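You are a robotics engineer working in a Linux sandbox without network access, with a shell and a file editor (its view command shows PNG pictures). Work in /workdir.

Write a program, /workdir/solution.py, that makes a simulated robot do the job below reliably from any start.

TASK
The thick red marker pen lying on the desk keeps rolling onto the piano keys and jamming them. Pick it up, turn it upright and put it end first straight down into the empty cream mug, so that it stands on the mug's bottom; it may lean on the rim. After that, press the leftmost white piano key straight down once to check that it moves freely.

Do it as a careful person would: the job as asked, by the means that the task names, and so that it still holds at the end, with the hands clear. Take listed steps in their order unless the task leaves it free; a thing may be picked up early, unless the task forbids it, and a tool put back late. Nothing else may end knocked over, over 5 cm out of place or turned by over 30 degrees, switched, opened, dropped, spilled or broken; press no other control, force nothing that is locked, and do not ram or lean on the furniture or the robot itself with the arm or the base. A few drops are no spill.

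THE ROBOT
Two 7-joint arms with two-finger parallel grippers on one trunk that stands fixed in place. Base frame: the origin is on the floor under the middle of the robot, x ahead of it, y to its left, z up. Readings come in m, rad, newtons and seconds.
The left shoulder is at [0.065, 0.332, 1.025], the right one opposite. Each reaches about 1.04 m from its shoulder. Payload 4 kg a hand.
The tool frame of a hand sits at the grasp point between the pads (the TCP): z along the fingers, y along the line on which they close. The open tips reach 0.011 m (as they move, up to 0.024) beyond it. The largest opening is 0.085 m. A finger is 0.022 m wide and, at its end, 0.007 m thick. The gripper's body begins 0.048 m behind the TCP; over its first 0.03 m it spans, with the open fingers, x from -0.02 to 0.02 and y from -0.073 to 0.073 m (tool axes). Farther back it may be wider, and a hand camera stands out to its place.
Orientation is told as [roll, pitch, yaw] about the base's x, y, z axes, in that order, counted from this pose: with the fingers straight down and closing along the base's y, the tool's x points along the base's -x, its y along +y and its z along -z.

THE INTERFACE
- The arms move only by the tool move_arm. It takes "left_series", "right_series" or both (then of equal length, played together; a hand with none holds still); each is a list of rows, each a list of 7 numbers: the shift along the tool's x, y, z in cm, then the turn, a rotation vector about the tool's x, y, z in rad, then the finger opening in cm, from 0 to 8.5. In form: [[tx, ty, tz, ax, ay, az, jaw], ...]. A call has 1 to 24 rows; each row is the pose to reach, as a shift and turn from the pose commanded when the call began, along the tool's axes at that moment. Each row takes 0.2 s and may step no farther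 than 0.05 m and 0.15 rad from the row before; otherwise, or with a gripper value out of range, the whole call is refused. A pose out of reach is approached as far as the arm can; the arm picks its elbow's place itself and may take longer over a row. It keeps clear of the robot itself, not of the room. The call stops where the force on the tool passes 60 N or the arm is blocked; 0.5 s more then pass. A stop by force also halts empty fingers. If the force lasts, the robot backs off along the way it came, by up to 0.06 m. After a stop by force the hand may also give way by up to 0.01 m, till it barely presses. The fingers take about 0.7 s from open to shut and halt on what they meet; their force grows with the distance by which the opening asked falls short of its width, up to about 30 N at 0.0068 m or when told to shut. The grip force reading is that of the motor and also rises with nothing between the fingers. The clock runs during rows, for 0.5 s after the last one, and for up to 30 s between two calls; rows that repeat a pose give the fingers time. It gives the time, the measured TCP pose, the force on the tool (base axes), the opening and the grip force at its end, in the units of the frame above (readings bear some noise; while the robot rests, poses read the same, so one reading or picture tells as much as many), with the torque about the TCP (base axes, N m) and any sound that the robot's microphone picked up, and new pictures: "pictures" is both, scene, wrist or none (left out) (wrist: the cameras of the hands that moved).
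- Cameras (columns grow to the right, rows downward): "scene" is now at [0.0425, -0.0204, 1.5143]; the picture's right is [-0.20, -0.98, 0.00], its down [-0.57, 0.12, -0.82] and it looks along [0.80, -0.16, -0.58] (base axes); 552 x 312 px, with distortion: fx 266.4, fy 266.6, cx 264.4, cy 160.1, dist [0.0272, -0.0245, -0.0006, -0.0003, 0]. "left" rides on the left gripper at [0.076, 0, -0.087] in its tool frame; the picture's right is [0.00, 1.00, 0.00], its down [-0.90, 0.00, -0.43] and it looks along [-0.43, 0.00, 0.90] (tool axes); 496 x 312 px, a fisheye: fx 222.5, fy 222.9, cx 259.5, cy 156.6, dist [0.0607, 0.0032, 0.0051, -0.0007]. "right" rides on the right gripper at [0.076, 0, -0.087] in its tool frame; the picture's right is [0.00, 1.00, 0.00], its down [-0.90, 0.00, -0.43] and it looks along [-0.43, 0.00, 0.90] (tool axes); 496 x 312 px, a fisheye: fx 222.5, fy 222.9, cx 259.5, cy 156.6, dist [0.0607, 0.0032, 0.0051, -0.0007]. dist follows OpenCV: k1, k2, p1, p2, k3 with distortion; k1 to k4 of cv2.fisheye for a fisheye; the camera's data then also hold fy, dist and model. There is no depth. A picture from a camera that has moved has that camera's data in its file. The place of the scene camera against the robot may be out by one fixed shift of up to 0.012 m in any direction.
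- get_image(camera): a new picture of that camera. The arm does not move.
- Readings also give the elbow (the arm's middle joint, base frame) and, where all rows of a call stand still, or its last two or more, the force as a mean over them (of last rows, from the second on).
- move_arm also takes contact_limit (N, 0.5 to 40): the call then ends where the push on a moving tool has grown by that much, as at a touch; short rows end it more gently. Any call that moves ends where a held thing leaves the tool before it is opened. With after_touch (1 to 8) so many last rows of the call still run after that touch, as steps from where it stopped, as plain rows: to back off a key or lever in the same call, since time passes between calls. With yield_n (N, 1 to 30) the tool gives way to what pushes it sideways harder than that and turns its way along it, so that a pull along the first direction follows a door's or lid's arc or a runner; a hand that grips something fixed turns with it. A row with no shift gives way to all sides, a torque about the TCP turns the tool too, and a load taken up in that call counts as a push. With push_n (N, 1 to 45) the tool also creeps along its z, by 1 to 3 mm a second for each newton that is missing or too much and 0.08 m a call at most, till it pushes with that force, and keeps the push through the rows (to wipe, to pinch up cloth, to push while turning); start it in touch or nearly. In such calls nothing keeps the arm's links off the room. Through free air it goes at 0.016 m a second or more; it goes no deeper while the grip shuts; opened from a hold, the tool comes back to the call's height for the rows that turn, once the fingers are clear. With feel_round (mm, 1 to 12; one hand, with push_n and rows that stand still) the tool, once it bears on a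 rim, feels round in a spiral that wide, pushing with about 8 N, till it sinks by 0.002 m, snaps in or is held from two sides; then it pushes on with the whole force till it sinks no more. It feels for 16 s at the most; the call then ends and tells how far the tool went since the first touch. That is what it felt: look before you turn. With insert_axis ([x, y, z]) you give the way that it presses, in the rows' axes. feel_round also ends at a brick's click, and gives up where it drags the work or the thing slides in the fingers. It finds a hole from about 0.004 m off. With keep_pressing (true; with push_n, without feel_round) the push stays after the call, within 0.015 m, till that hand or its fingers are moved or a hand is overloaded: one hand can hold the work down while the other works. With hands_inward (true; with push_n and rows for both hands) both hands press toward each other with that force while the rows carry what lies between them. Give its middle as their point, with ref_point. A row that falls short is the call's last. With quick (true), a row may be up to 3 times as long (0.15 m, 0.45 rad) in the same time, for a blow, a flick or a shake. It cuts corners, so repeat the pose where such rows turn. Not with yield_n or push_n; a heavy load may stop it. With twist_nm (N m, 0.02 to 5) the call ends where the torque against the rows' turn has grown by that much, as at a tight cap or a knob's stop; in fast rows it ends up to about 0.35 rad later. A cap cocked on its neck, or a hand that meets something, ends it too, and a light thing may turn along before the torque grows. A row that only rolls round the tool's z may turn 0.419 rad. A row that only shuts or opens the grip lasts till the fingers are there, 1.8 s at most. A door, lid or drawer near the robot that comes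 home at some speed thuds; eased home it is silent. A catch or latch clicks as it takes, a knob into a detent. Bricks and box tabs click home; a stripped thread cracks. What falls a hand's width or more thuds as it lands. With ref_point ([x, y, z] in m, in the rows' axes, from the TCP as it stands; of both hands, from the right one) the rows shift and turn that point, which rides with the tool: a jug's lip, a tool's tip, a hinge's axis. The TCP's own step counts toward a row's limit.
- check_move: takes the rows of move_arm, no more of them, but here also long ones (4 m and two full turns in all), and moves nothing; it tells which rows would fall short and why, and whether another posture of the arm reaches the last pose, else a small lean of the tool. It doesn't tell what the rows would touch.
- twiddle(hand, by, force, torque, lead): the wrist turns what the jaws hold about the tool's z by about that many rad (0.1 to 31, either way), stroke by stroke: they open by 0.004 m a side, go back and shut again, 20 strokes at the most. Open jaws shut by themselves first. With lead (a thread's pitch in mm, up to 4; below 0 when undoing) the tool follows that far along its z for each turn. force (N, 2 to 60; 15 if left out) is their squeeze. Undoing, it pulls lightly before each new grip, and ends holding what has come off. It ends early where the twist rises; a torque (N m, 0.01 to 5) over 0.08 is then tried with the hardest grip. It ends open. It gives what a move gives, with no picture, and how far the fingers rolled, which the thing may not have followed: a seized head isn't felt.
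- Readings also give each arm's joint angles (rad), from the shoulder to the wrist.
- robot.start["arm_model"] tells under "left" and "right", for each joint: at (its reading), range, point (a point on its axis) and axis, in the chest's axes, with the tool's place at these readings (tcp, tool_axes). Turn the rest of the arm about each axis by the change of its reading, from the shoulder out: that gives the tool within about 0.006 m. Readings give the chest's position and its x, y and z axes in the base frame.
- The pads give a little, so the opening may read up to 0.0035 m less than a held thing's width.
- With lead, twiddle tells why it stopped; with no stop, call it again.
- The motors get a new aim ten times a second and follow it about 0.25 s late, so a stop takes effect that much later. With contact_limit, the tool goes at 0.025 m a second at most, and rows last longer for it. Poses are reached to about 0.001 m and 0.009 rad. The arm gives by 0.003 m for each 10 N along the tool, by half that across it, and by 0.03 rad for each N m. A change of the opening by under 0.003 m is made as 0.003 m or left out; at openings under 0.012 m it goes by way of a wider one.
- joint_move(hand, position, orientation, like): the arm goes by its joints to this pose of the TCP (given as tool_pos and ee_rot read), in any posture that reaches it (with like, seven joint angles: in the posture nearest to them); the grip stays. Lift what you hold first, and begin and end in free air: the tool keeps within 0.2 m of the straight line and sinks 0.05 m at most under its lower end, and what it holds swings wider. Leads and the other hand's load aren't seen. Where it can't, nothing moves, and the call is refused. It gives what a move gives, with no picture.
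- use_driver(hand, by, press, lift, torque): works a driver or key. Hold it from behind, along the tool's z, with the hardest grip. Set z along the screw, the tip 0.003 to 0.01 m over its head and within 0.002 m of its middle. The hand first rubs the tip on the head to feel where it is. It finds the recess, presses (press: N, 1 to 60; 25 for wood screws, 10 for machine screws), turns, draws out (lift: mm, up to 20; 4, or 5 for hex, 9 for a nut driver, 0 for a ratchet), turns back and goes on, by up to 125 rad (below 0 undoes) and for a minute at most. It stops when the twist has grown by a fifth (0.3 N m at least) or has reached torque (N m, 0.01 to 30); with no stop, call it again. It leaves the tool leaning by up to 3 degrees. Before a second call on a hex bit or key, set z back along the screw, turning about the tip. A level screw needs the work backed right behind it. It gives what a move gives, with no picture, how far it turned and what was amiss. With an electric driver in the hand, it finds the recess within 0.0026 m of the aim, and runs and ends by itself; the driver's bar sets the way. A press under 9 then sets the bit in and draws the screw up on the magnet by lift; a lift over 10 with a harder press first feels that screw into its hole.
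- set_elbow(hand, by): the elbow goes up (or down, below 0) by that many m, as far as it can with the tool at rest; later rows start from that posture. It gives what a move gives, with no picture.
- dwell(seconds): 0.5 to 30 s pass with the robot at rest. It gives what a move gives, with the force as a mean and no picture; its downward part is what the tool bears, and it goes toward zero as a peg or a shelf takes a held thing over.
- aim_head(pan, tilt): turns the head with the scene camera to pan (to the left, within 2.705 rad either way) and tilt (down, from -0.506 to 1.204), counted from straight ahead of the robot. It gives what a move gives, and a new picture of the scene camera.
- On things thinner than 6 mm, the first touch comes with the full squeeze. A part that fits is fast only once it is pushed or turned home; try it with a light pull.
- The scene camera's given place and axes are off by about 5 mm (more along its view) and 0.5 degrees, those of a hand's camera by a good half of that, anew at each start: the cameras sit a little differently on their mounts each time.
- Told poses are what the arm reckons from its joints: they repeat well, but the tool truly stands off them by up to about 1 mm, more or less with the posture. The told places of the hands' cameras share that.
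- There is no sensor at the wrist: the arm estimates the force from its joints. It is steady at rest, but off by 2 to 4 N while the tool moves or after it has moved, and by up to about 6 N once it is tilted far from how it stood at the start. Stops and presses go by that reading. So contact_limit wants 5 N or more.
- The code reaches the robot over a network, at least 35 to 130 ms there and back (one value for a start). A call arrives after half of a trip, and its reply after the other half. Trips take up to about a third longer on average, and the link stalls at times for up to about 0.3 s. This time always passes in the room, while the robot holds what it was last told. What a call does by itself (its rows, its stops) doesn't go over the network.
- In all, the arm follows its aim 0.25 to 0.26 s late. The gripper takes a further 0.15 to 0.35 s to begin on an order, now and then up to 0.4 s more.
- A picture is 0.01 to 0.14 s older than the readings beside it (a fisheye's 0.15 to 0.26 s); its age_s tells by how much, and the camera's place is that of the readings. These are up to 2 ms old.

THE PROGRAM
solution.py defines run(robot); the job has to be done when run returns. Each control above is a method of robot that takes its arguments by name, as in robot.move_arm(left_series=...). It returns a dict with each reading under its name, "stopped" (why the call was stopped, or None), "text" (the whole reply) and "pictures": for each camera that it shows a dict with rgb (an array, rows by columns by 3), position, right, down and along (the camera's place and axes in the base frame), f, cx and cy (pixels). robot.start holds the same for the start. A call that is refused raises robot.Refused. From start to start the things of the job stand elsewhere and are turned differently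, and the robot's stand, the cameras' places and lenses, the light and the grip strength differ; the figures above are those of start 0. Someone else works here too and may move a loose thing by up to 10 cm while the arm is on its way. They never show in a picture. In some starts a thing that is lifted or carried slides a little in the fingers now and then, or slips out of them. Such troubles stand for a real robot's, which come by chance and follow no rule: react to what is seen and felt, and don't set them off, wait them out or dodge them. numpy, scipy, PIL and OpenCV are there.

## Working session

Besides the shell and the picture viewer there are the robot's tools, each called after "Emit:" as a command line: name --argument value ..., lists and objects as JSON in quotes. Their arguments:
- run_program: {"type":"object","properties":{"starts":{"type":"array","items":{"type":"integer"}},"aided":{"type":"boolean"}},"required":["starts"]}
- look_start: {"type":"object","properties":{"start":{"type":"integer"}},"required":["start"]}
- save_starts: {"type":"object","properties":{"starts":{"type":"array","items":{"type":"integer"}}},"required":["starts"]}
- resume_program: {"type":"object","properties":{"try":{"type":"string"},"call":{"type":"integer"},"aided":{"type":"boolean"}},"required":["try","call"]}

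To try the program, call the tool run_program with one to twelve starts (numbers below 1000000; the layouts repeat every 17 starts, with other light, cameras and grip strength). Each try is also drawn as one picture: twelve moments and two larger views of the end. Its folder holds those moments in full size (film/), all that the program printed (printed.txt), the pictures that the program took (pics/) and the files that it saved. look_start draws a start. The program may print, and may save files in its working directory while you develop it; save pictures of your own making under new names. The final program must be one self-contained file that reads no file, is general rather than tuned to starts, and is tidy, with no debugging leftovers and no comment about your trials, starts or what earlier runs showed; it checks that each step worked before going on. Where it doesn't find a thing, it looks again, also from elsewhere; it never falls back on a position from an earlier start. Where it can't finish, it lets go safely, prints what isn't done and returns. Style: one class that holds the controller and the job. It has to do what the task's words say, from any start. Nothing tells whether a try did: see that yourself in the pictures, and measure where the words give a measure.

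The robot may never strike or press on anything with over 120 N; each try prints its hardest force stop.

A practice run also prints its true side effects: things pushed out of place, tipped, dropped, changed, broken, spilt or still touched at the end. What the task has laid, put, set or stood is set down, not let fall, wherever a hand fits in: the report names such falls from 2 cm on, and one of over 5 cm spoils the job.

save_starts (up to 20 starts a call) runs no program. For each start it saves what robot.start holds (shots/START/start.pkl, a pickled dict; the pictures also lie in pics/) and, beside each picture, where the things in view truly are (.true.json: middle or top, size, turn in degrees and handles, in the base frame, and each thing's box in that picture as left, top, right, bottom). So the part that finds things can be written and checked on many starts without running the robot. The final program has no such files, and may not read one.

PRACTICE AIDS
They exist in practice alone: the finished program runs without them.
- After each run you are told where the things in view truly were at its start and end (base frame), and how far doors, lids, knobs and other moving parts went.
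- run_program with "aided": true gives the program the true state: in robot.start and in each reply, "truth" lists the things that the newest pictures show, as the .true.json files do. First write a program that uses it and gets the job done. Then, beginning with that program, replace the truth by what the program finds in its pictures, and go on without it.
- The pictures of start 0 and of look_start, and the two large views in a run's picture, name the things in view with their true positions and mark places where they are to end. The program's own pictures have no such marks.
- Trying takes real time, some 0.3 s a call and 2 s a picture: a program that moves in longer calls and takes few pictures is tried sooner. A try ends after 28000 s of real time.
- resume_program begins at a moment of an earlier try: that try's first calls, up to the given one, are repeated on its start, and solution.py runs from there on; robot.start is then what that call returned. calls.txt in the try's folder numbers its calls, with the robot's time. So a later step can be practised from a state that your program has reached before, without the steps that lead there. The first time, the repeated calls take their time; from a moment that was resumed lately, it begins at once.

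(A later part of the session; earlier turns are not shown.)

Emit:
run_program --starts '[1,11,12,14,16]' --aided true

```text
start 1: the program ran to its end; ended at 162 s after 75 calls; force stops 0; side effects: none; picture: runs/008_start1/film.png
truly, at the start (base frame, m): marker pen middle [0.648, 0.085, 0.939], turned 142.0 degrees; mug middle [0.858, 0.137, 0.977], turned 8.0 degrees; bottom c piano key middle [0.474, -0.082, 0.869], turned to -0.0 degrees (shut 0.0, open 4.0); bottom f piano key middle [0.473, -0.152, 0.869], turned to -0.0 degrees (shut 0.0, open 4.0); bottom e piano key middle [0.474, -0.133, 0.869], turned to -0.0 degrees (shut 0.0, open 4.0); bottom g piano key middle [0.472, -0.177, 0.869], turned to -0.0 degrees (shut 0.0, open 4.0); bottom d piano key middle [0.474, -0.107, 0.869], turned to -0.0 degrees (shut 0.0, open 4.0); bottom a piano key middle [0.472, -0.202, 0.869], turned to -0.0 degrees (shut 0.0, open 4.0); bottom f sharp piano key middle [0.51, -0.163, 0.878], turned to -0.0 degrees (shut 0.0, open 4.0); bottom d sharp piano key middle [0.51, -0.121, 0.878], turned to -0.0 degrees (shut 0.0, open 4.0); bottom g sharp piano key middle [0.51, -0.189, 0.878], turned to -0.0 degrees (shut 0.0, open 4.0); bottom b piano key middle [0.473, -0.227, 0.869], turned to -0.0 degrees (shut 0.0, open 4.0); bottom c sharp piano key middle [0.51, -0.093, 0.878], turned to -0.0 degrees (shut 0.0, open 4.0); bottom a sharp piano key middle [0.51, -0.216, 0.878], turned to -0.0 degrees (shut 0.0, open 4.0); low c piano key middle [0.474, -0.246, 0.869], turned to -0.0 degrees (shut 0.0, open 4.0); modulation wheel middle [0.498, -0.039, 0.874], turned to 0.0 degrees (shut 0.0, open 40.0)
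truly, at the end (base frame, m): marker pen middle [0.839, 0.136, 1.004], turned -122.0 degrees; mug middle [0.858, 0.137, 0.977], turned 8.0 degrees; bottom c piano key middle [0.474, -0.082, 0.869], turned to -0.0 degrees (shut 0.0, open 4.0); low c sharp piano key middle [0.51, -0.258, 0.878], turned to -0.0 degrees (shut 0.0, open 4.0); low d sharp piano key middle [0.51, -0.285, 0.878], turned to -0.0 degrees (shut 0.0, open 4.0); bottom a sharp piano key middle [0.51, -0.216, 0.878], turned to -0.0 degrees (shut 0.0, open 4.0); low f sharp piano key middle [0.51, -0.327, 0.878], turned to -0.0 degrees (shut 0.0, open 4.0); low d piano key middle [0.474, -0.271, 0.869], turned to -0.0 degrees (shut 0.0, open 4.0); low c piano key middle [0.474, -0.246, 0.869], turned to -0.0 degrees (shut 0.0, open 4.0); low e piano key middle [0.474, -0.297, 0.869], turned to -0.0 degrees (shut 0.0, open 4.0); bottom b piano key middle [0.473, -0.227, 0.869], turned to -0.0 degrees (shut 0.0, open 4.0); bottom g sharp piano key middle [0.51, -0.189, 0.878], turned to -0.0 degrees (shut 0.0, open 4.0); low f piano key middle [0.473, -0.316, 0.869], turned to -0.0 degrees (shut 0.0, open 4.0); low g sharp piano key middle [0.51, -0.353, 0.878], turned to -0.0 degrees (shut 0.0, open 4.0); bottom a piano key middle [0.472, -0.202, 0.869], turned to -0.0 degrees (shut 0.0, open 4.0); low g piano key middle [0.472, -0.341, 0.869], turned to -0.0 degrees (shut 0.0, open 4.0)
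truly, parts that move: bottom c piano key turns from 0 (shut) to 4 (open) degrees: -0 at the start, -0 to 3.7 on the way, -0 at the end; bottom f piano key turns from 0 (shut) to 4 (open) degrees: -0 at the start, -0 to -0 on the way, -0 at the end; bottom e piano key turns from 0 (shut) to 4 (open) degrees: -0 at the start, -0 to -0 on the way, -0 at the end; bottom g piano key turns from 0 (shut) to 4 (open) degrees: -0 at the start, -0 to -0 on the way, -0 at the end; bottom d piano key turns from 0 (shut) to 4 (open) degrees: -0 at the start, -0 to -0 on the way, -0 at the end; bottom a piano key turns from 0 (shut) to 4 (open) degrees: -0 at the start, -0 to -0 on the way, -0 at the end; bottom f sharp piano key turns from 0 (shut) to 4 (open) degrees: -0 at the start, -0 to -0 on the way, -0 at the end; bottom d sharp piano key turns from 0 (shut) to 4 (open) degrees: -0 at the start, -0 to -0 on the way, -0 at the end
Starting on the pen again: the pen does not lie where it was seen.
Done: the pen is in the mug and the key moves.

start 11: the program ran to its end; ended at 107 s after 80 calls; force stops 0; side effects: none; picture: runs/008_start11/film.png
truly, at the start (base frame, m): marker pen middle [0.656, 0.195, 0.939], turned -89.0 degrees; mug middle [0.936, 0.2, 0.977], turned 11.0 degrees; bottom c piano key middle [0.574, -0.032, 0.869], turned to -0.0 degrees (shut 0.0, open 4.0); bottom d piano key middle [0.574, -0.057, 0.869], turned to -0.0 degrees (shut 0.0, open 4.0); bottom e piano key middle [0.574, -0.083, 0.869], turned to -0.0 degrees (shut 0.0, open 4.0); bottom f piano key middle [0.573, -0.102, 0.869], turned to -0.0 degrees (shut 0.0, open 4.0); bottom g piano key middle [0.572, -0.127, 0.869], turned to -0.0 degrees (shut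 0.0, open 4.0); bottom a piano key middle [0.572, -0.152, 0.869], turned to -0.0 degrees (shut 0.0, open 4.0); bottom d sharp piano key middle [0.61, -0.071, 0.878], turned to -0.0 degrees (shut 0.0, open 4.0); bottom c sharp piano key middle [0.61, -0.043, 0.878], turned to -0.0 degrees (shut 0.0, open 4.0); bottom b piano key middle [0.573, -0.177, 0.869], turned to -0.0 degrees (shut 0.0, open 4.0); bottom f sharp piano key middle [0.61, -0.113, 0.878], turned to -0.0 degrees (shut 0.0, open 4.0); modulation wheel middle [0.598, 0.011, 0.874], turned to 0.0 degrees (shut 0.0, open 40.0); bottom g sharp piano key middle [0.61, -0.139, 0.878], turned to -0.0 degrees (shut 0.0, open 4.0); low c piano key middle [0.574, -0.196, 0.869], turned to -0.0 degrees (shut 0.0, open 4.0); bottom a sharp piano key middle [0.61, -0.166, 0.878], turned to -0.0 degrees (shut 0.0, open 4.0)
truly, at the end (base frame, m): marker pen middle [0.745, 0.189, 0.94], turned -109.0 degrees; mug middle [0.936, 0.2, 0.977], turned 11.0 degrees; bottom c piano key middle [0.574, -0.032, 0.869], turned to -0.0 degrees (shut 0.0, open 4.0); low f piano key middle [0.573, -0.266, 0.869], turned to -0.0 degrees (shut 0.0, open 4.0); low g piano key middle [0.572, -0.291, 0.869], turned to -0.0 degrees (shut 0.0, open 4.0); low e piano key middle [0.574, -0.247, 0.869], turned to -0.0 degrees (shut 0.0, open 4.0); low a piano key middle [0.572, -0.316, 0.869], turned to -0.0 degrees (shut 0.0, open 4.0); low d piano key middle [0.574, -0.221, 0.869], turned to -0.0 degrees (shut 0.0, open 4.0); low f sharp piano key middle [0.61, -0.277, 0.878], turned to -0.0 degrees (shut 0.0, open 4.0); low g sharp piano key middle [0.61, -0.303, 0.878], turned to -0.0 degrees (shut 0.0, open 4.0); low d sharp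 piano key middle [0.61, -0.235, 0.878], turned to -0.0 degrees (shut 0.0, open 4.0); low b piano key middle [0.573, -0.341, 0.869], turned to -0.0 degrees (shut 0.0, open 4.0); low c piano key middle [0.574, -0.196, 0.869], turned to -0.0 degrees (shut 0.0, open 4.0); low a sharp piano key middle [0.61, -0.33, 0.878], turned to -0.0 degrees (shut 0.0, open 4.0); low c sharp piano key middle [0.61, -0.208, 0.878], turned to -0.0 degrees (shut 0.0, open 4.0); middle c piano key middle [0.574, -0.36, 0.869], turned to -0.0 degrees (shut 0.0, open 4.0)
truly, parts that move: bottom c piano key turns from 0 (shut) to 4 (open) degrees: -0 at the start, -0 to -0 on the way, -0 at the end; bottom d piano key turns from 0 (shut) to 4 (open) degrees: -0 at the start, -0 to -0 on the way, -0 at the end; bottom e piano key turns from 0 (shut) to 4 (open) degrees: -0 at the start, -0 to -0 on the way, -0 at the end; bottom f piano key turns from 0 (shut) to 4 (open) degrees: -0 at the start, -0 to -0 on the way, -0 at the end; bottom g piano key turns from 0 (shut) to 4 (open) degrees: -0 at the start, -0 to -0 on the way, -0 at the end; bottom a piano key turns from 0 (shut) to 4 (open) degrees: -0 at the start, -0 to -0 on the way, -0 at the end; bottom d sharp piano key turns from 0 (shut) to 4 (open) degrees: -0 at the start, -0 to -0 on the way, -0 at the end; bottom c sharp piano key turns from 0 (shut) to 4 (open) degrees: -0 at the start, -0 to -0 on the way, -0 at the end
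Starting on the pen again: the pen has left the fingers.
Starting on the pen again: a pose is out of the left hand's reach.
Starting on the pen again: a pose is out of the left hand's reach.
Starting on the pen again: a pose is out of the left hand's reach.
Starting on the pen again: a pose is out of the left hand's reach.
Starting on the pen again: a pose is out of the left hand's reach.
Starting on the pen again: a pose is out of the left hand's reach.
Starting on the pen again: a pose is out of the left hand's reach.
Starting on the pen again: a pose is out of the left hand's reach.
Starting on the pen again: a pose is out of the left hand's reach.
Starting on the pen again: a pose is out of the left hand's reach.
Starting on the pen again: a pose is out of the left hand's reach.
Not done: the pen does not stand in the mug; the leftmost key has not gone down

start 12: the program ran to its end; ended at 673 s after 297 calls; force stops 0; side effects: none; picture: runs/008_start12/film.png
truly, at the start (base frame, m): marker pen middle [0.644, 0.198, 0.939], turned 35.0 degrees; mug middle [0.968, 0.134, 0.977], turned 62.0 degrees; bottom c piano key middle [0.574, -0.082, 0.869], turned to -0.0 degrees (shut 0.0, open 4.0); bottom d piano key middle [0.574, -0.107, 0.869], turned to -0.0 degrees (shut 0.0, open 4.0); bottom e piano key middle [0.574, -0.133, 0.869], turned to -0.0 degrees (shut 0.0, open 4.0); bottom f piano key middle [0.573, -0.152, 0.869], turned to -0.0 degrees (shut 0.0, open 4.0); bottom g piano key middle [0.572, -0.177, 0.869], turned to -0.0 degrees (shut 0.0, open 4.0); bottom a piano key middle [0.572, -0.202, 0.869], turned to -0.0 degrees (shut 0.0, open 4.0); bottom c sharp piano key middle [0.61, -0.093, 0.878], turned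 to -0.0 degrees (shut 0.0, open 4.0); bottom d sharp piano key middle [0.61, -0.121, 0.878], turned to -0.0 degrees (shut 0.0, open 4.0); modulation wheel middle [0.598, -0.039, 0.874], turned to 0.0 degrees (shut 0.0, open 40.0); bottom f sharp piano key middle [0.61, -0.163, 0.878], turned to -0.0 degrees (shut 0.0, open 4.0); bottom b piano key middle [0.573, -0.227, 0.869], turned to -0.0 degrees (shut 0.0, open 4.0); pitch wheel middle [0.598, -0.004, 0.874], turned to 0.0 degrees (shut 0.0, open 40.0); bottom g sharp piano key middle [0.61, -0.189, 0.878], turned to -0.0 degrees (shut 0.0, open 4.0); low c piano key middle [0.574, -0.246, 0.869], turned to -0.0 degrees (shut 0.0, open 4.0)
truly, at the end (base frame, m): marker pen middle [0.644, 0.197, 0.939], turned 37.0 degrees; mug middle [0.968, 0.134, 0.977], turned 62.0 degrees; bottom c piano key middle [0.574, -0.082, 0.869], turned to -0.0 degrees (shut 0.0, open 4.0); pitch wheel middle [0.598, -0.004, 0.874], turned to 0.0 degrees (shut 0.0, open 40.0); modulation wheel middle [0.598, -0.039, 0.874], turned to 0.0 degrees (shut 0.0, open 40.0); bottom c sharp piano key middle [0.61, -0.093, 0.878], turned to -0.0 degrees (shut 0.0, open 4.0); bottom d piano key middle [0.574, -0.107, 0.869], turned to -0.0 degrees (shut 0.0, open 4.0); bottom d sharp piano key middle [0.61, -0.121, 0.878], turned to -0.0 degrees (shut 0.0, open 4.0); bottom e piano key middle [0.574, -0.133, 0.869], turned to -0.0 degrees (shut 0.0, open 4.0); bottom f piano key middle [0.573, -0.152, 0.869], turned to -0.0 degrees (shut 0.0, open 4.0); low d piano key middle [0.574, -0.271, 0.869], turned to -0.0 degrees (shut 0.0, open 4.0); low c piano key middle [0.574, -0.246, 0.869], turned to -0.0 degrees (shut 0.0, open 4.0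); low e piano key middle [0.574, -0.297, 0.869], turned to -0.0 degrees (shut 0.0, open 4.0); bottom f sharp piano key middle [0.61, -0.163, 0.878], turned to -0.0 degrees (shut 0.0, open 4.0); bottom b piano key middle [0.573, -0.227, 0.869], turned to -0.0 degrees (shut 0.0, open 4.0); low f piano key middle [0.573, -0.316, 0.869], turned to -0.0 degrees (shut 0.0, open 4.0)
truly, parts that move: bottom c piano key turns from 0 (shut) to 4 (open) degrees: -0 at the start, -0 to -0 on the way, -0 at the end; bottom d piano key turns from 0 (shut) to 4 (open) degrees: -0 at the start, -0 to -0 on the way, -0 at the end; bottom e piano key turns from 0 (shut) to 4 (open) degrees: -0 at the start, -0 to -0 on the way, -0 at the end; bottom f piano key turns from 0 (shut) to 4 (open) degrees: -0 at the start, -0 to -0 on the way, -0 at the end; bottom g piano key turns from 0 (shut) to 4 (open) degrees: -0 at the start, -0 to -0 on the way, -0 at the end; bottom a piano key turns from 0 (shut) to 4 (open) degrees: -0 at the start, -0 to -0 on the way, -0 at the end; bottom c sharp piano key turns from 0 (shut) to 4 (open) degrees: -0 at the start, -0 to -0 on the way, -0 at the end; bottom d sharp piano key turns from 0 (shut) to 4 (open) degrees: -0 at the start, -0 to -0 on the way, -0 at the end
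Starting on the pen again: a pose is out of the right hand's reach.
Starting on the pen again: a pose is out of the right hand's reach.
Starting on the pen again: the pen does not lie where it was seen.
Starting on the pen again: the pen does not lie where it was seen.
Starting on the pen again: a pose is out of the right hand's reach.
Starting on the pen again: a pose is out of the right hand's reach.
Starting on the pen again: a pose is out of the right hand's reach.
Starting on the pen again: a pose is out of the right hand's reach.
Starting on the pen again: a pose is out of the right hand's reach.
Starting on the pen again: a pose is out of the right hand's reach.
Starting on the pen again: the pen does not lie where it was seen.
Starting on the pen again: the pen does not lie where it was seen.
Not done: the pen does not stand in the mug; the leftmost key has not gone down

start 14: the program ran to its end; ended at 130 s after 60 calls; force stops 0; side effects: none; picture: runs/008_start14/film.png
truly, at the start (base frame, m): marker pen middle [0.669, 0.171, 0.939], turned 161.0 degrees; mug middle [0.785, 0.044, 0.977], turned -178.0 degrees; bottom c piano key middle [0.574, -0.132, 0.869], turned to -0.0 degrees (shut 0.0, open 4.0); bottom d piano key middle [0.574, -0.157, 0.869], turned to -0.0 degrees (shut 0.0, open 4.0); bottom e piano key middle [0.574, -0.183, 0.869], turned to -0.0 degrees (shut 0.0, open 4.0); bottom f piano key middle [0.573, -0.202, 0.869], turned to -0.0 degrees (shut 0.0, open 4.0); modulation wheel middle [0.598, -0.089, 0.874], turned to 0.0 degrees (shut 0.0, open 40.0); bottom g piano key middle [0.572, -0.227, 0.869], turned to -0.0 degrees (shut 0.0, open 4.0); bottom c sharp piano key middle [0.61, -0.143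, 0.878], turned to -0.0 degrees (shut 0.0, open 4.0); pitch wheel middle [0.598, -0.054, 0.874], turned to 0.0 degrees (shut 0.0, open 40.0); bottom d sharp piano key middle [0.61, -0.171, 0.878], turned to -0.0 degrees (shut 0.0, open 4.0); bottom a piano key middle [0.572, -0.252, 0.869], turned to -0.0 degrees (shut 0.0, open 4.0); bottom f sharp piano key middle [0.61, -0.213, 0.878], turned to -0.0 degrees (shut 0.0, open 4.0); bottom b piano key middle [0.573, -0.277, 0.869], turned to -0.0 degrees (shut 0.0, open 4.0); bottom g sharp piano key middle [0.61, -0.239, 0.878], turned to -0.0 degrees (shut 0.0, open 4.0); low c piano key middle [0.574, -0.296, 0.869], turned to -0.0 degrees (shut 0.0, open 4.0)
truly, at the end (base frame, m): marker pen middle [0.803, 0.042, 1.004], turned -19.0 degrees; mug middle [0.785, 0.044, 0.977], turned -178.0 degrees; bottom c piano key middle [0.574, -0.132, 0.869], turned to -0.0 degrees (shut 0.0, open 4.0); bottom b piano key middle [0.573, -0.277, 0.869], turned to -0.0 degrees (shut 0.0, open 4.0); bottom a piano key middle [0.572, -0.252, 0.869], turned to -0.0 degrees (shut 0.0, open 4.0); low c piano key middle [0.574, -0.296, 0.869], turned to -0.0 degrees (shut 0.0, open 4.0); bottom g piano key middle [0.572, -0.227, 0.869], turned to -0.0 degrees (shut 0.0, open 4.0); low d piano key middle [0.574, -0.321, 0.869], turned to -0.0 degrees (shut 0.0, open 4.0); bottom a sharp piano key middle [0.61, -0.266, 0.878], turned to -0.0 degrees (shut 0.0, open 4.0); bottom g sharp piano key middle [0.61, -0.239, 0.878], turned to -0.0 degrees (shut 0.0, open 4.0); low c sharp piano key middle [0.61, -0.308, 0.878], turned to -0.0 degrees (shut 0.0, open 4.0); bottom f piano key middle [0.573, -0.202, 0.869], turned to -0.0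 degrees (shut 0.0, open 4.0); low e piano key middle [0.574, -0.347, 0.869], turned to -0.0 degrees (shut 0.0, open 4.0); bottom f sharp piano key middle [0.61, -0.213, 0.878], turned to -0.0 degrees (shut 0.0, open 4.0); low d sharp piano key middle [0.61, -0.335, 0.878], turned to -0.0 degrees (shut 0.0, open 4.0); bottom e piano key middle [0.574, -0.183, 0.869], turned to -0.0 degrees (shut 0.0, open 4.0)
truly, parts that move: bottom c piano key turns from 0 (shut) to 4 (open) degrees: -0 at the start, -0 to 3.7 on the way, -0 at the end; bottom d piano key turns from 0 (shut) to 4 (open) degrees: -0 at the start, -0 to -0 on the way, -0 at the end; bottom e piano key turns from 0 (shut) to 4 (open) degrees: -0 at the start, -0 to -0 on the way, -0 at the end; bottom f piano key turns from 0 (shut) to 4 (open) degrees: -0 at the start, -0 to -0 on the way, -0 at the end; modulation wheel turns from 0 (shut) to 40 (open) degrees: 0 at the start, 0 to 0 on the way, 0 at the end; bottom g piano key turns from 0 (shut) to 4 (open) degrees: -0 at the start, -0 to -0 on the way, -0 at the end; bottom c sharp piano key turns from 0 (shut) to 4 (open) degrees: -0 at the start, -0 to -0 on the way, -0 at the end; pitch wheel turns from 0 (shut) to 40 (open) degrees: 0 at the start, 0 to 0 on the way, 0 at the end
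Done: the pen is in the mug and the key moves.

start 16: the program ran to its end; ended at 148 s after 72 calls; force stops 0; side effects: none; picture: runs/008_start16/film.png
truly, at the start (base frame, m): marker pen middle [0.645, 0.162, 0.939], turned 172.0 degrees; mug middle [0.863, 0.182, 0.977], turned 71.0 degrees; bottom c piano key middle [0.524, -0.032, 0.869], turned to -0.0 degrees (shut 0.0, open 4.0); bottom d piano key middle [0.524, -0.057, 0.869], turned to -0.0 degrees (shut 0.0, open 4.0); bottom e piano key middle [0.524, -0.083, 0.869], turned to -0.0 degrees (shut 0.0, open 4.0); bottom f piano key middle [0.523, -0.102, 0.869], turned to -0.0 degrees (shut 0.0, open 4.0); bottom g piano key middle [0.522, -0.127, 0.869], turned to -0.0 degrees (shut 0.0, open 4.0); bottom d sharp piano key middle [0.56, -0.071, 0.878], turned to -0.0 degrees (shut 0.0, open 4.0); bottom a piano key middle [0.522, -0.152, 0.869], turned to -0.0 degrees (shut 0.0, open 4.0); bottom c sharp piano key middle [0.56, -0.043, 0.878], turned to -0.0 degrees (shut 0.0, open 4.0); bottom f sharp piano key middle [0.56, -0.113, 0.878], turned to -0.0 degrees (shut 0.0, open 4.0); bottom b piano key middle [0.523, -0.177, 0.869], turned to -0.0 degrees (shut 0.0, open 4.0); bottom g sharp piano key middle [0.56, -0.139, 0.878], turned to -0.0 degrees (shut 0.0, open 4.0); modulation wheel middle [0.548, 0.011, 0.874], turned to 0.0 degrees (shut 0.0, open 40.0); bottom a sharp piano key middle [0.56, -0.166, 0.878], turned to -0.0 degrees (shut 0.0, open 4.0); low c piano key middle [0.524, -0.196, 0.869], turned to -0.0 degrees (shut 0.0, open 4.0)
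truly, at the end (base frame, m): marker pen middle [0.645, 0.162, 0.939], turned 172.0 degrees; mug middle [0.863, 0.182, 0.977], turned 71.0 degrees; bottom c piano key middle [0.524, -0.032, 0.869], turned to -0.0 degrees (shut 0.0, open 4.0)
truly, parts that move: bottom c piano key turns from 0 (shut) to 4 (open) degrees: -0 at the start, -0 to -0 on the way, -0 at the end; bottom d piano key turns from 0 (shut) to 4 (open) degrees: -0 at the start, -0 to -0 on the way, -0 at the end; bottom e piano key turns from 0 (shut) to 4 (open) degrees: -0 at the start, -0 to -0 on the way, -0 at the end; bottom f piano key turns from 0 (shut) to 4 (open) degrees: -0 at the start, -0 to -0 on the way, -0 at the end; bottom g piano key turns from 0 (shut) to 4 (open) degrees: -0 at the start, -0 to -0 on the way, -0 at the end; bottom d sharp piano key turns from 0 (shut) to 4 (open) degrees: -0 at the start, -0 to -0 on the way, -0 at the end; bottom a piano key turns from 0 (shut) to 4 (open) degrees: -0 at the start, -0 to -0 on the way, -0 at the end; bottom c sharp piano key turns from 0 (shut) to 4 (open) degrees: -0 at the start, -0 to -0 on the way, -0 at the end
Starting on the pen again: the mug is not seen.
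Starting on the pen again: the mug is not seen.
Starting on the pen again: the mug is not seen.
Starting on the pen again: the mug is not seen.
Starting on the pen again: the mug is not seen.
Starting on the pen again: the mug is not seen.
Starting on the pen again: the mug is not seen.
Starting on the pen again: the mug is not seen.
Starting on the pen again: the mug is not seen.
Starting on the pen again: the mug is not seen.
Starting on the pen again: the mug is not seen.
Starting on the pen again: the mug is not seen.
Not done: the pen does not stand in the mug; the leftmost key has not gone down
```

```bash
cd /workdir; cat -n dev/final.py | sed -n 1,420p
```

```text
     1	"""Stand the red marker pen in the cream mug, then press the leftmost white piano key once.
     2	
     3	The left hand takes the pen near one end, turns it upright low over the desk and lowers it into
     4	the mug until it feels the bottom. The right hand's camera watches, then that hand presses the key.
     5	Things are found by fitting models of their shape and colour to the pictures. Lengths are in m.
     6	"""
     7	import itertools
     8	
     9	import cv2
    10	import numpy as np
    11	from scipy.ndimage import map_coordinates
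    12	from scipy.optimize import least_squares
    13	from scipy.spatial.transform import Rotation
    14	
    15	UP = np.array([0.0, 0.0, 1.0])
    16	FLAT = np.array([1.0, 1.0, 0.0])
    17	FINGERS_DOWN = np.diag([-1.0, 1.0, -1.0])
    18	
    19	WRIST_TO_TCP, SHOULDER_TO_WRIST = 0.31, 0.725
    20	JOINT_MARGINS = np.array([[0.15, 0.15, 0.15, 0.35, 0.15, 0.1, 0.15],
    21	                          [0.15, 0.15, 0.15, 0.1, 0.15, 0.1, 0.15]])
    22	PAD_HALF_WIDTH, PAD_THICKNESS = 0.011, 0.007
    23	JAW_OPEN, JAW_AROUND_PEN = 0.085, 0.042
    24	
    25	# Along the pen from its middle toward the cap: a red tail, a white barrel, the red cap.
    26	PEN_END, PEN_RADIUS = 0.0675, 0.0087
    27	BARREL_FROM, BARREL_TO = -0.0605, 0.0175
    28	GRASP_FROM_END = 0.03
    29	
    30	MUG_RADIUS, MUG_FOOT_RADIUS, MUG_HEIGHT, MUG_FLOOR = 0.04, 0.031, 0.096, 0.0065
    31	HANDLE_ARC = np.array([[0.06, 0.083], [0.07, 0.068], [0.071, 0.048], [0.059, 0.028]])
    32	CARRY_GAP = 0.025
    33	
    34	# From the front left corner of a keyboard that begins with a C.
    35	KEY_PITCH, KEY_FREE_LENGTH = 0.0235, 0.048
    36	BLACK_KEYS = np.array([0.0208, 0.0488, 0.0908, 0.1168, 0.1438])
    37	
    38	# Each lookout: the left hand's place, the right hand's place and bearing, and the head's pan.
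    39	LOOKOUTS = (((0.48, 0.33, 1.19), (0.46, -0.27, 1.26), 1.0, 0.1),
    40	            ((0.55, 0.20, 1.25), (0.52, -0.18, 1.28), 0.9, 0.35),
    41	            ((0.52, 0.30, 1.30), (0.46, -0.22, 1.32), 0.5, -0.1))
    42	DESK_HEIGHTS = np.arange(0.74, 1.07, 0.02)
    43	PEN_MATCH, HELD_MATCH, STANDING_MATCH, MUG_MATCH, KEYS_MATCH = 0.42, 0.28, 0.45, 0.48, 0.6
    44	TRIES = 12
    45	
    46	
    47	def unit(v):
    48	    v = np.asarray(v, float)
    49	    return v / (np.linalg.norm(v, axis=-1, keepdims=True) + 1e-12)
    50	
    51	
    52	def norm(v):
    53	    return np.linalg.norm(v, axis=-1)
    54	
    55	
    56	def dot(a, b):
    57	    return (a * b).sum(-1, keepdims=True)
    58	
    59	
    60	def heading(yaw):
    61	    return np.stack([np.cos(yaw), np.sin(yaw), np.zeros_like(yaw)], -1)
    62	
    63	
    64	def turn(vector):
    65	    return Rotation.from_rotvec(vector).as_matrix()
    66	
    67	
    68	def rotvec(matrix):
    69	    return Rotation.from_matrix(matrix).as_rotvec()
    70	
    71	
    72	def tool_axes(z, x_hint):
    73	    z = unit(z)
    74	    x = unit(x_hint - z * (x_hint @ z))
    75	    return np.column_stack([x, np.cross(z, x), z])
    76	
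    77	
    78	def tip_reach(opening):
    79	    """How far the fingertips, which swing on links, stand beyond the TCP."""
    80	    return np.sqrt(0.0575 ** 2 - (opening / 2 - 0.0055) ** 2) - 0.033
    81	
    82	
    83	def grid(*values):
    84	    return np.stack(np.meshgrid(*values, indexing="ij"), -1).reshape(-1, len(values))
    85	
    86	
    87	def climb(score, start, steps, halvings=4):
    88	    """Pattern search for the top of a score that takes many parameter rows at once."""
    89	    moves = np.array(list(itertools.product((0, -1, 1), repeat=len(start)))) * steps
    90	    best = np.array(start, float)
    91	    for _ in range(60):
    92	        values = score(best + moves)
    93	        pick = int(values.argmax())
    94	        best = best + moves[pick]
    95	        if pick == 0:
    96	            moves, halvings = moves / 2, halvings - 1
    97	            if halvings < 0:
    98	                break
    99	    return best, float(values[pick])
   100	
   101	
   102	def prepare(picture):
   103	    """Add layers of redness and paleness; differences in them do not depend on the exposure."""
   104	    smooth = cv2.GaussianBlur(np.asarray(picture["rgb"], np.float32), (0, 0), 0.6)
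   105	    r, g, b = np.moveaxis(np.log(smooth + 18), -1, 0)
   106	    return dict(picture, eye=np.array(picture["position"], float),
   107	                axes=np.array([picture["right"], picture["down"], picture["along"]], float),
   108	                red=np.minimum(r - 2 * g + b, r - b), pale=np.log(smooth[..., 1:] + 8).mean(-1))
   109	
   110	
   111	def project(view, points):
   112	    x, y, z = np.moveaxis((points - view["eye"]) @ view["axes"].T, -1, 0)
   113	    k = view["dist"]
   114	    if view["model"] == "fisheye":
   115	        r = np.hypot(x, y) + 1e-9
   116	        angle = np.arctan2(r, z)
   117	        gain = angle * np.polyval([k[3], k[2], k[1], k[0], 1], angle ** 2) / r
   118	        u, v = x * gain, y * gain
   119	    else:
   120	        x, y = x / np.maximum(z, 1e-3), y / np.maximum(z, 1e-3)
   121	        r2 = np.minimum(x * x + y * y, 2.0)
   122	        gain = np.polyval([k[4], k[1], k[0], 1], r2)
   123	        u = x * gain + 2 * k[2] * x * y + k[3] * (r2 + 2 * x * x)
   124	        v = y * gain + 2 * k[3] * x * y + k[2] * (r2 + 2 * y * y)
   125	    return view["f"] * u + view["cx"], view["fy"] * v + view["cy"]
   126	
   127	
   128	def rays(view, pixels):
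   129	    lens = np.array([[view["f"], 0, view["cx"]], [0, view["fy"], view["cy"]], [0, 0, 1.0]])
   130	    undistort = cv2.fisheye.undistortPoints if view["model"] == "fisheye" else cv2.undistortPoints
   131	    flat = undistort(np.asarray(pixels, float).reshape(-1, 1, 2), lens, np.array(view["dist"], float))
   132	    return unit(np.column_stack([flat.reshape(-1, 2), np.ones(len(flat))]) @ view["axes"])
   133	
   134	
   135	def sample(view, layer, points):
   136	    u, v = project(view, points)
   137	    return map_coordinates(view[layer], [v, u], order=1, mode="nearest")
   138	
   139	
   140	def contrast(view, layer, inside, outside, full):
   141	    """By how much a layer is higher inside than outside, from -0.5 to nearly 1 at `full`."""
   142	    step = sample(view, layer, inside) - sample(view, layer, outside)
   143	    return np.maximum(np.tanh(step / full), -0.5)
   144	
   145	
   146	def slide_to_height(view, points, z):
   147	    """Move points along their lines of sight to a height."""
   148	    sight = points - view["eye"]
   149	    return view["eye"] + sight * ((z - view["eye"][2]) / sight[..., 2])[..., None]
   150	
   151	
   152	def pen_match(view, middle, axis):
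   153	    """How well pens with these middles and axes (toward the cap) explain the picture."""
   154	    def stations(along, radius=PEN_RADIUS):
   155	        centre = middle[:, None] + axis[:, None] * np.asarray(along)[:, None]
   156	        sight = unit(view["eye"] - centre)
   157	        side = unit(np.cross(axis[:, None], sight))
   158	        blur = np.maximum(0.0015, 1.2 * norm(view["eye"] - centre)[..., None] / view["f"])
   159	        return centre, radius * np.cross(side, axis[:, None]), side, np.cross(sight, side), sight, blur
   160	
   161	    def flanks(layer, along, full):
   162	        centre, front, side, _, _, blur = stations(along)
   163	        inner = np.maximum(1 - blur / PEN_RADIUS, 0.2)
   164	        surface = centre + front * np.sqrt(1 - inner ** 2)
   165	        left, right = (contrast(view, layer, surface + way * side * inner * PEN_RADIUS,
   166	                                centre + way * side * (PEN_RADIUS + 1.3 * blur), full).mean(1)
   167	                       for way in (1, -1))
   168	        return (left + right + np.minimum(left, right)) / 3
   169	
   170	    def border(layer, along, way, full, is_end=False):
   171	        centre, front, _, ahead, sight, blur = stations([along])
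   172	        if is_end:
   173	            front = -0.85 * front * np.sign(dot(sight, axis[:, None]) * along)
   174	        step = way * blur * ahead
   175	        return contrast(view, layer, centre + front + step, centre + front - step, full)[:, 0]
   176	
   177	    cap = flanks("red", np.linspace(BARREL_TO + 0.004, PEN_END - 0.006, 7), 0.5)
   178	    barrel = flanks("pale", np.linspace(BARREL_FROM + 0.004, BARREL_TO - 0.004, 10), 0.8)
   179	    tail = flanks("red", [0.002 - PEN_END], 0.5)
   180	    borders = (border("red", BARREL_TO, 1, 0.6) + border("pale", BARREL_TO, -1, 0.9)
   181	               + border("pale", BARREL_FROM, 1, 0.9) + border("red", PEN_END, -1, 0.6, True)
   182	               + border("red", -PEN_END, 1, 0.6, True)) / 5
   183	    return (cap + barrel + np.minimum(cap, barrel) + 1.5 * borders + 0.4 * tail) / 4.9
   184	
   185	
   186	def mug_match(view, feet, sharp):
   187	    """How well the pale outline of mugs standing at these places explains the picture."""
   188	    toward = unit((view["eye"] - feet) * FLAT)[:, None]
   189	    side = np.cross(UP, toward)
   190	    angle = np.linspace(-1.3, 1.3, 9)[:, None]
   191	    near = toward * np.cos(angle) + side * np.sin(angle)
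   192	    wall = np.linspace(0.015, MUG_HEIGHT - 0.005, 7)[:, None] * UP
   193	    parts = ((near * MUG_FOOT_RADIUS, near - UP),
   194	             (-near * MUG_RADIUS + MUG_HEIGHT * UP, UP - near),
   195	             (side * MUG_RADIUS + wall, side), (wall - side * MUG_RADIUS, -side))
   196	    margin = np.maximum(0.003, 1.5 * norm(feet - view["eye"]) / view["f"])[:, None, None] if sharp else 0.009
   197	    edges = []
   198	    for offset, outward in parts:
   199	        edge = feet[:, None] + offset
   200	        sight = unit(view["eye"] - edge)
   201	        step = margin * unit(outward - sight * dot(outward, sight))
   202	        edges.append(contrast(view, "pale", edge - step, edge + step, 0.9).mean(1))
   203	    body = sample(view, "pale", feet[:, None] + toward * MUG_RADIUS + wall[:5])
   204	    return np.mean(edges, 0) - 0.5 * body.std(1)
   205	
   206	
   207	def key_points(corners, yaws, back, right):
   208	    """A mesh of points on the keys, `back` from their fronts and `right` of their left end."""
   209	    away = heading(yaws)[:, None]
   210	    mesh = grid(back, right)
   211	    return corners[:, None] + away * mesh[:, :1] + np.cross(away, UP) * mesh[:, 1:]
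   212	
   213	
   214	def band_match(view, corners, yaws):
   215	    """How well a long white band with its front left corner here explains the picture."""
   216	    def step(inside, outside):
   217	        return contrast(view, "pale", key_points(corners, yaws, *inside),
   218	                        key_points(corners, yaws, *outside), 0.9).mean(1)
   219	
   220	    length = np.linspace(0.012, 0.25, 11)
   221	    front = step(([0.004, 0.035], length), ([-0.015, -0.025], length))
   222	    end = step(([0.01, 0.035], [0.004, 0.012, 0.035]), ([0.01, 0.035], [-0.004, -0.012, -0.035]))
   223	    black = step(([0.035], BLACK_KEYS), ([0.065], BLACK_KEYS))
   224	    return (front + end + black + 2 * np.minimum(front, end)) / 5
   225	
   226	
   227	def keys_match(view, corners, yaws):
   228	    """How well the single keys, with their gaps and the black keys, explain a close picture."""
   229	    def step(inside, outside, full):
   230	        return contrast(view, "pale", key_points(corners, yaws, *inside),
   231	                        key_points(corners, yaws, *outside), full).mean(1)
   232	
   233	    back = np.linspace(0.006, 0.04, 4)
   234	    gaps = KEY_PITCH * np.arange(1, 8)
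   235	    lines = sum(step((back, gaps + way), (back, gaps), 0.25) for way in (-0.004, 0.004)) / 2
   236	    end = step((back, [0.002]), (back, [-0.001]), 0.9)
   237	    black = sum(step(([KEY_FREE_LENGTH - gap], BLACK_KEYS), ([KEY_FREE_LENGTH + gap], BLACK_KEYS), 1.2)
   238	                for gap in (0.0015, 0.005)) / 2
   239	    return (lines + end + black) / 3
   240	
   241	
   242	def fit_lying_pen(view, desk):
   243	    """The best match of a pen lying on a desk of this height: (match, middle, axis)."""
   244	    _, _, stats, centroids = cv2.connectedComponentsWithStats((view["red"] > 0.3).astype(np.uint8))
   245	    areas = stats[1:, cv2.CC_STAT_AREA]
   246	    blobs = [i + 1 for i in np.argsort(-areas)[:10] if areas[i] >= 4]
   247	    level = desk + PEN_RADIUS
   248	
   249	    def score(rows):
   250	        return pen_match(view, np.insert(rows[:, :2], 2, level, 1), heading(rows[:, 2]))
   251	
   252	    seeds = []
   253	    for ray in rays(view, centroids[blobs]) if blobs else []:
   254	        if ray[2] < -0.15:
   255	            red = slide_to_height(view, view["eye"] + ray, level)
   256	            yaw, back = grid(np.radians(np.arange(0, 360, 4.0)), [-0.064, 0.03, 0.037, 0.044, 0.051]).T
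   257	            rows = np.column_stack([(red - heading(yaw) * back[:, None])[:, :2], yaw])
   258	            values = score(rows)
   259	            seeds.append((values.max(), rows[values.argmax()]))
   260	    seeds.sort(key=lambda seed: -seed[0])
   261	    fits = [climb(score, row, [0.003, 0.003, 0.04]) for _, row in seeds[:3]]
   262	    row, match = max(fits, key=lambda fit: fit[1], default=(np.zeros(3), 0.0))
   263	    return match, np.append(row[:2], level), heading(row[2])
   264	
   265	
   266	def fit_mug(views, heights):
   267	    """The best match of a mug standing at one of these heights: (match, middle of its foot)."""
   268	    def score(feet, sharp):
   269	        return np.mean([mug_match(view, feet, sharp) for view in views], 0)
   270	
   271	    feet = grid(np.arange(0.4, 1.15, 0.012), np.arange(-0.3, 0.55, 0.012), heights)
   272	    values, fits = score(feet, False), []
   273	    for _ in range(3):
   274	        seed = feet[values.argmax()]
   275	        values[norm(feet - seed) < 0.06] = -1
   276	        fits.append(climb(lambda rows: score(rows, True), seed, [0.005, 0.005, 0.005 * (len(heights) > 1)]))
   277	    foot, match = max(fits, key=lambda fit: fit[1])
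   278	    return match, foot
   279	
   280	
   281	def fit_handle(sightings):
   282	    """The direction in which the mug's handle looks pale from every side."""
   283	    ways = heading(np.radians(np.arange(0, 360, 6.0)))
   284	    arcs = ways[:, None] * HANDLE_ARC[:, :1] + UP * HANDLE_ARC[:, 1:]
   285	    votes = np.zeros(len(ways))
   286	    for view, foot in sightings:
   287	        pale = sample(view, "pale", foot + arcs)
   288	        dark, body = np.percentile(pale, 15), sample(view, "pale", foot + UP * 0.05 + 0 * ways[:1])
   289	        votes += np.clip((pale - dark) / np.maximum(0.7 * (body - dark), 0.2), 0, 1).mean(1)
   290	    return ways[votes.argmax()]
   291	
   292	
   293	def fit_band(views, heights):
   294	    """The best match of the row of white keys at one of these heights: (match, corner, yaw)."""
   295	    def score(rows):
   296	        return np.mean([band_match(view, rows[:, :3], rows[:, 3]) for view in views], 0)
   297	
   298	    rows = grid(np.arange(0.25, 0.75, 0.012), np.arange(-0.4, 0.25, 0.008), heights, [-0.12, 0, 0.12])
   299	    row, match = climb(score, rows[score(rows).argmax()], [0.005, 0.004, 0.005 * (len(heights) > 1), 0.04])
   300	    return match, row[:3], row[3]
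   301	
   302	
   303	def fit_keys(view, corner, yaw, height_range):
   304	    """Refine the keys' corner in a close picture; their pitch tells the height."""
   305	    def corners(rows):
   306	        return slide_to_height(view, corner + np.insert(rows[:, :2], 2, 0, 1), corner[2] + rows[:, 3])
   307	
   308	    def score(rows):
   309	        return keys_match(view, corners(rows), yaw + rows[:, 2])
   310	
   311	    rows = grid(np.arange(-0.008, 0.0121, 0.004), np.arange(-0.005, 0.0051, 0.001), [-0.03, 0, 0.03],
   312	                np.arange(-height_range, height_range + 0.001, 0.003))
   313	    row, match = climb(score, rows[score(rows).argmax()], [0.002, 0.0006, 0.015, 0.002])
   314	    return match, corners(row[None])[0], yaw + row[2]
   315	
   316	
   317	def fit_held_pen(view, tcp, axes, end):
   318	    """The pen between the pads, seen from the side: (match, free end, way to it), in tool axes."""
   319	    def poses(rows):
   320	        slide, depth, pitch = rows.T
   321	        way = np.column_stack([-np.cos(pitch), 0 * pitch, np.sin(pitch)])
   322	        return UP * depth[:, None] + way * slide[:, None], way
   323	
   324	    def score(rows):
   325	        middle, way = poses(rows)
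   326	        return pen_match(view, tcp + middle @ axes.T, end * way @ axes.T)
   327	
   328	    rows = grid(np.arange(0.015, 0.07, 0.003), np.arange(0.008, 0.03, 0.003), np.arange(-0.3, 1.6, 0.03))
   329	    fits = [climb(score, rows[i], [0.002, 0.002, 0.02]) for i in np.argsort(-score(rows))[:4]]
   330	    row, match = max(fits, key=lambda fit: fit[1])
   331	    (middle,), (way,) = poses(row[None])
   332	    return match, middle + way * PEN_END, way
   333	
   334	
   335	def seam_offset(view, tcp, axes):
   336	    """How far sideways the camera shows the seam of the shut pads, which truly is at the TCP."""
   337	    offsets = np.arange(-0.005, 0.0051, 0.0001)
   338	    line = grid([PAD_HALF_WIDTH], offsets, np.linspace(-0.008, 0.018, 12)).reshape(len(offsets), -1, 3)
   339	    seam = tcp + line @ axes.T
   340	    match = np.minimum(*(contrast(view, "pale", seam + way * axes[:, 1], seam, 1.0).mean(1)
   341	                         for way in (-0.0025, 0.0025)))
   342	    return offsets[match.argmax()] if match.max() > 0.08 else 0.0
   343	
   344	
   345	def agreed(fits, least):
   346	    """Of (match, place, ...) fits from several views, those that show the same place."""
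   347	    groups = [[other for other in fits if norm(other[1] - fit[1]) < 0.035] for fit in fits]
   348	    best = max(groups, key=lambda group: sum(fit[0] for fit in group))
   349	    return best if sum(fit[0] for fit in best) > least else []
   350	
   351	
   352	def standing_match(views, mug):
   353	    """How well the views show a pen's red top, with its shaft going down through the mug's opening."""
   354	    spots = grid(np.arange(-0.03, 0.031, 0.003), np.arange(-0.03, 0.031, 0.003), [0])
   355	    spots = mug + spots[norm(spots) < 0.031]
   356	    crossing = np.repeat(spots + UP * MUG_HEIGHT, len(spots[::3]), 0)
   357	    foot = np.tile(spots[::3] + UP * MUG_FLOOR, (len(spots), 1))
   358	    axis = unit(crossing - foot)
   359	    shaft = foot[:, None] + axis[:, None] * np.linspace(0.075, 0.105, 5)[:, None]
   360	    matches = []
   361	    for view in views:
   362	        side = PEN_RADIUS * unit(np.cross(axis[:, None], view["eye"] - shaft))
   363	        flanks = [np.maximum(*(contrast(view, layer, shaft + 0.5 * way * side, shaft + 1.5 * way * side, full)
   364	                               for layer, full in (("red", 0.25), ("pale", 0.5)))).mean(1) for way in (1, -1)]
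   365	        matches += flanks + [2 * sample(view, "red", foot + axis * 2 * PEN_END) - 0.2]
   366	    return np.min(matches, 0).max()
   367	
   368	
   369	def hand_spheres(opening):
   370	    """The fingers, gripper body, camera and wrist as rows of x, y, z, radius in tool axes."""
   371	    tip, half = tip_reach(opening), opening / 2
   372	    quarter = np.array([[0.008, half + 0.004, tip - 0.004, 0.004], [0.006, half + 0.007, tip - 0.022, 0.008],
   373	                        [0.009, half + 0.024, tip - 0.051, 0.009], [0.009, 0.06, -0.075, 0.009],
   374	                        [0.009, half / 2 + 0.043, tip / 2 - 0.061, 0.009]])
   375	    camera = [[0.08, 0, -0.097, 0.032], [0.06, 0.03, -0.155, 0.025], [0.06, -0.03, -0.155, 0.025]]
   376	    wrist = grid([0], [0], np.arange(-0.095, -WRIST_TO_TCP, -0.04), [0.045])
   377	    return np.vstack([quarter * [x, y, 1, 1] for x in (1, -1) for y in (1, -1)] + [camera, wrist])
   378	
   379	
   380	def fingertip_drop(axes, opening):
   381	    """How far the lowest corner of the fingertips lies below the TCP."""
   382	    corners = grid([-PAD_HALF_WIDTH, PAD_HALF_WIDTH], np.array([-1, 1]) * (opening / 2 + PAD_THICKNESS),
   383	                   [tip_reach(opening)])
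   384	    return -(corners @ axes[2]).min()
   385	
   386	
   387	def grasp_pose(middle, free, tilt, roll):
   388	    """The pose that takes a lying pen at the end opposite `free`, as deep as the desk allows."""
   389	    axes = tool_axes(turn(free * roll) @ (free * np.sin(tilt) - UP * np.cos(tilt)), -free)
   390	    above = fingertip_drop(axes, 2 * PEN_RADIUS) - PEN_RADIUS + 0.001
   391	    return middle - free * (PEN_END - GRASP_FROM_END) + axes[:, 2] * above / axes[2, 2], axes
   392	
   393	
   394	def pitched_axes(level, pitch):
   395	    """Fingers along a level direction, but pitched down; the camera is on top."""
   396	    return tool_axes(level * np.cos(pitch) - UP * np.sin(pitch), UP)
   397	
   398	
   399	class PenInMug:
   400	    """The arms' controller and the job. A step that has not worked raises RuntimeError."""
   401	
   402	    def __init__(self, robot):
   403	        self.robot = robot
   404	        self.readings = dict(robot.start)
   405	        self.jaws = {"left": JAW_OPEN, "right": JAW_OPEN}
   406	        self.shoulders = {hand: self.chain(hand, self.joints(hand))[2][1] for hand in self.jaws}
   407	        self.desk = self.mug = self.handle = None
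   408	        self.desk_felt = False
   409	        self.grasp = None  # the pose in which the pen was taken from the desk
   410	        self.pen_end = None  # the held pen's free end: 1 for the cap, -1 for the tail
   411	        self.pen_tip = self.pen_way = None  # that end's place and the way it points, in tool axes
   412	
   413	    # The arms
   414	
   415	    def call(self, control, **arguments):
   416	        try:
   417	            reply = getattr(self.robot, control)(**arguments)
   418	        except self.robot.Refused as refusal:
   419	            raise RuntimeError(f"{control} was refused: {refusal}") from None
   420	        self.readings.update(reply)
```

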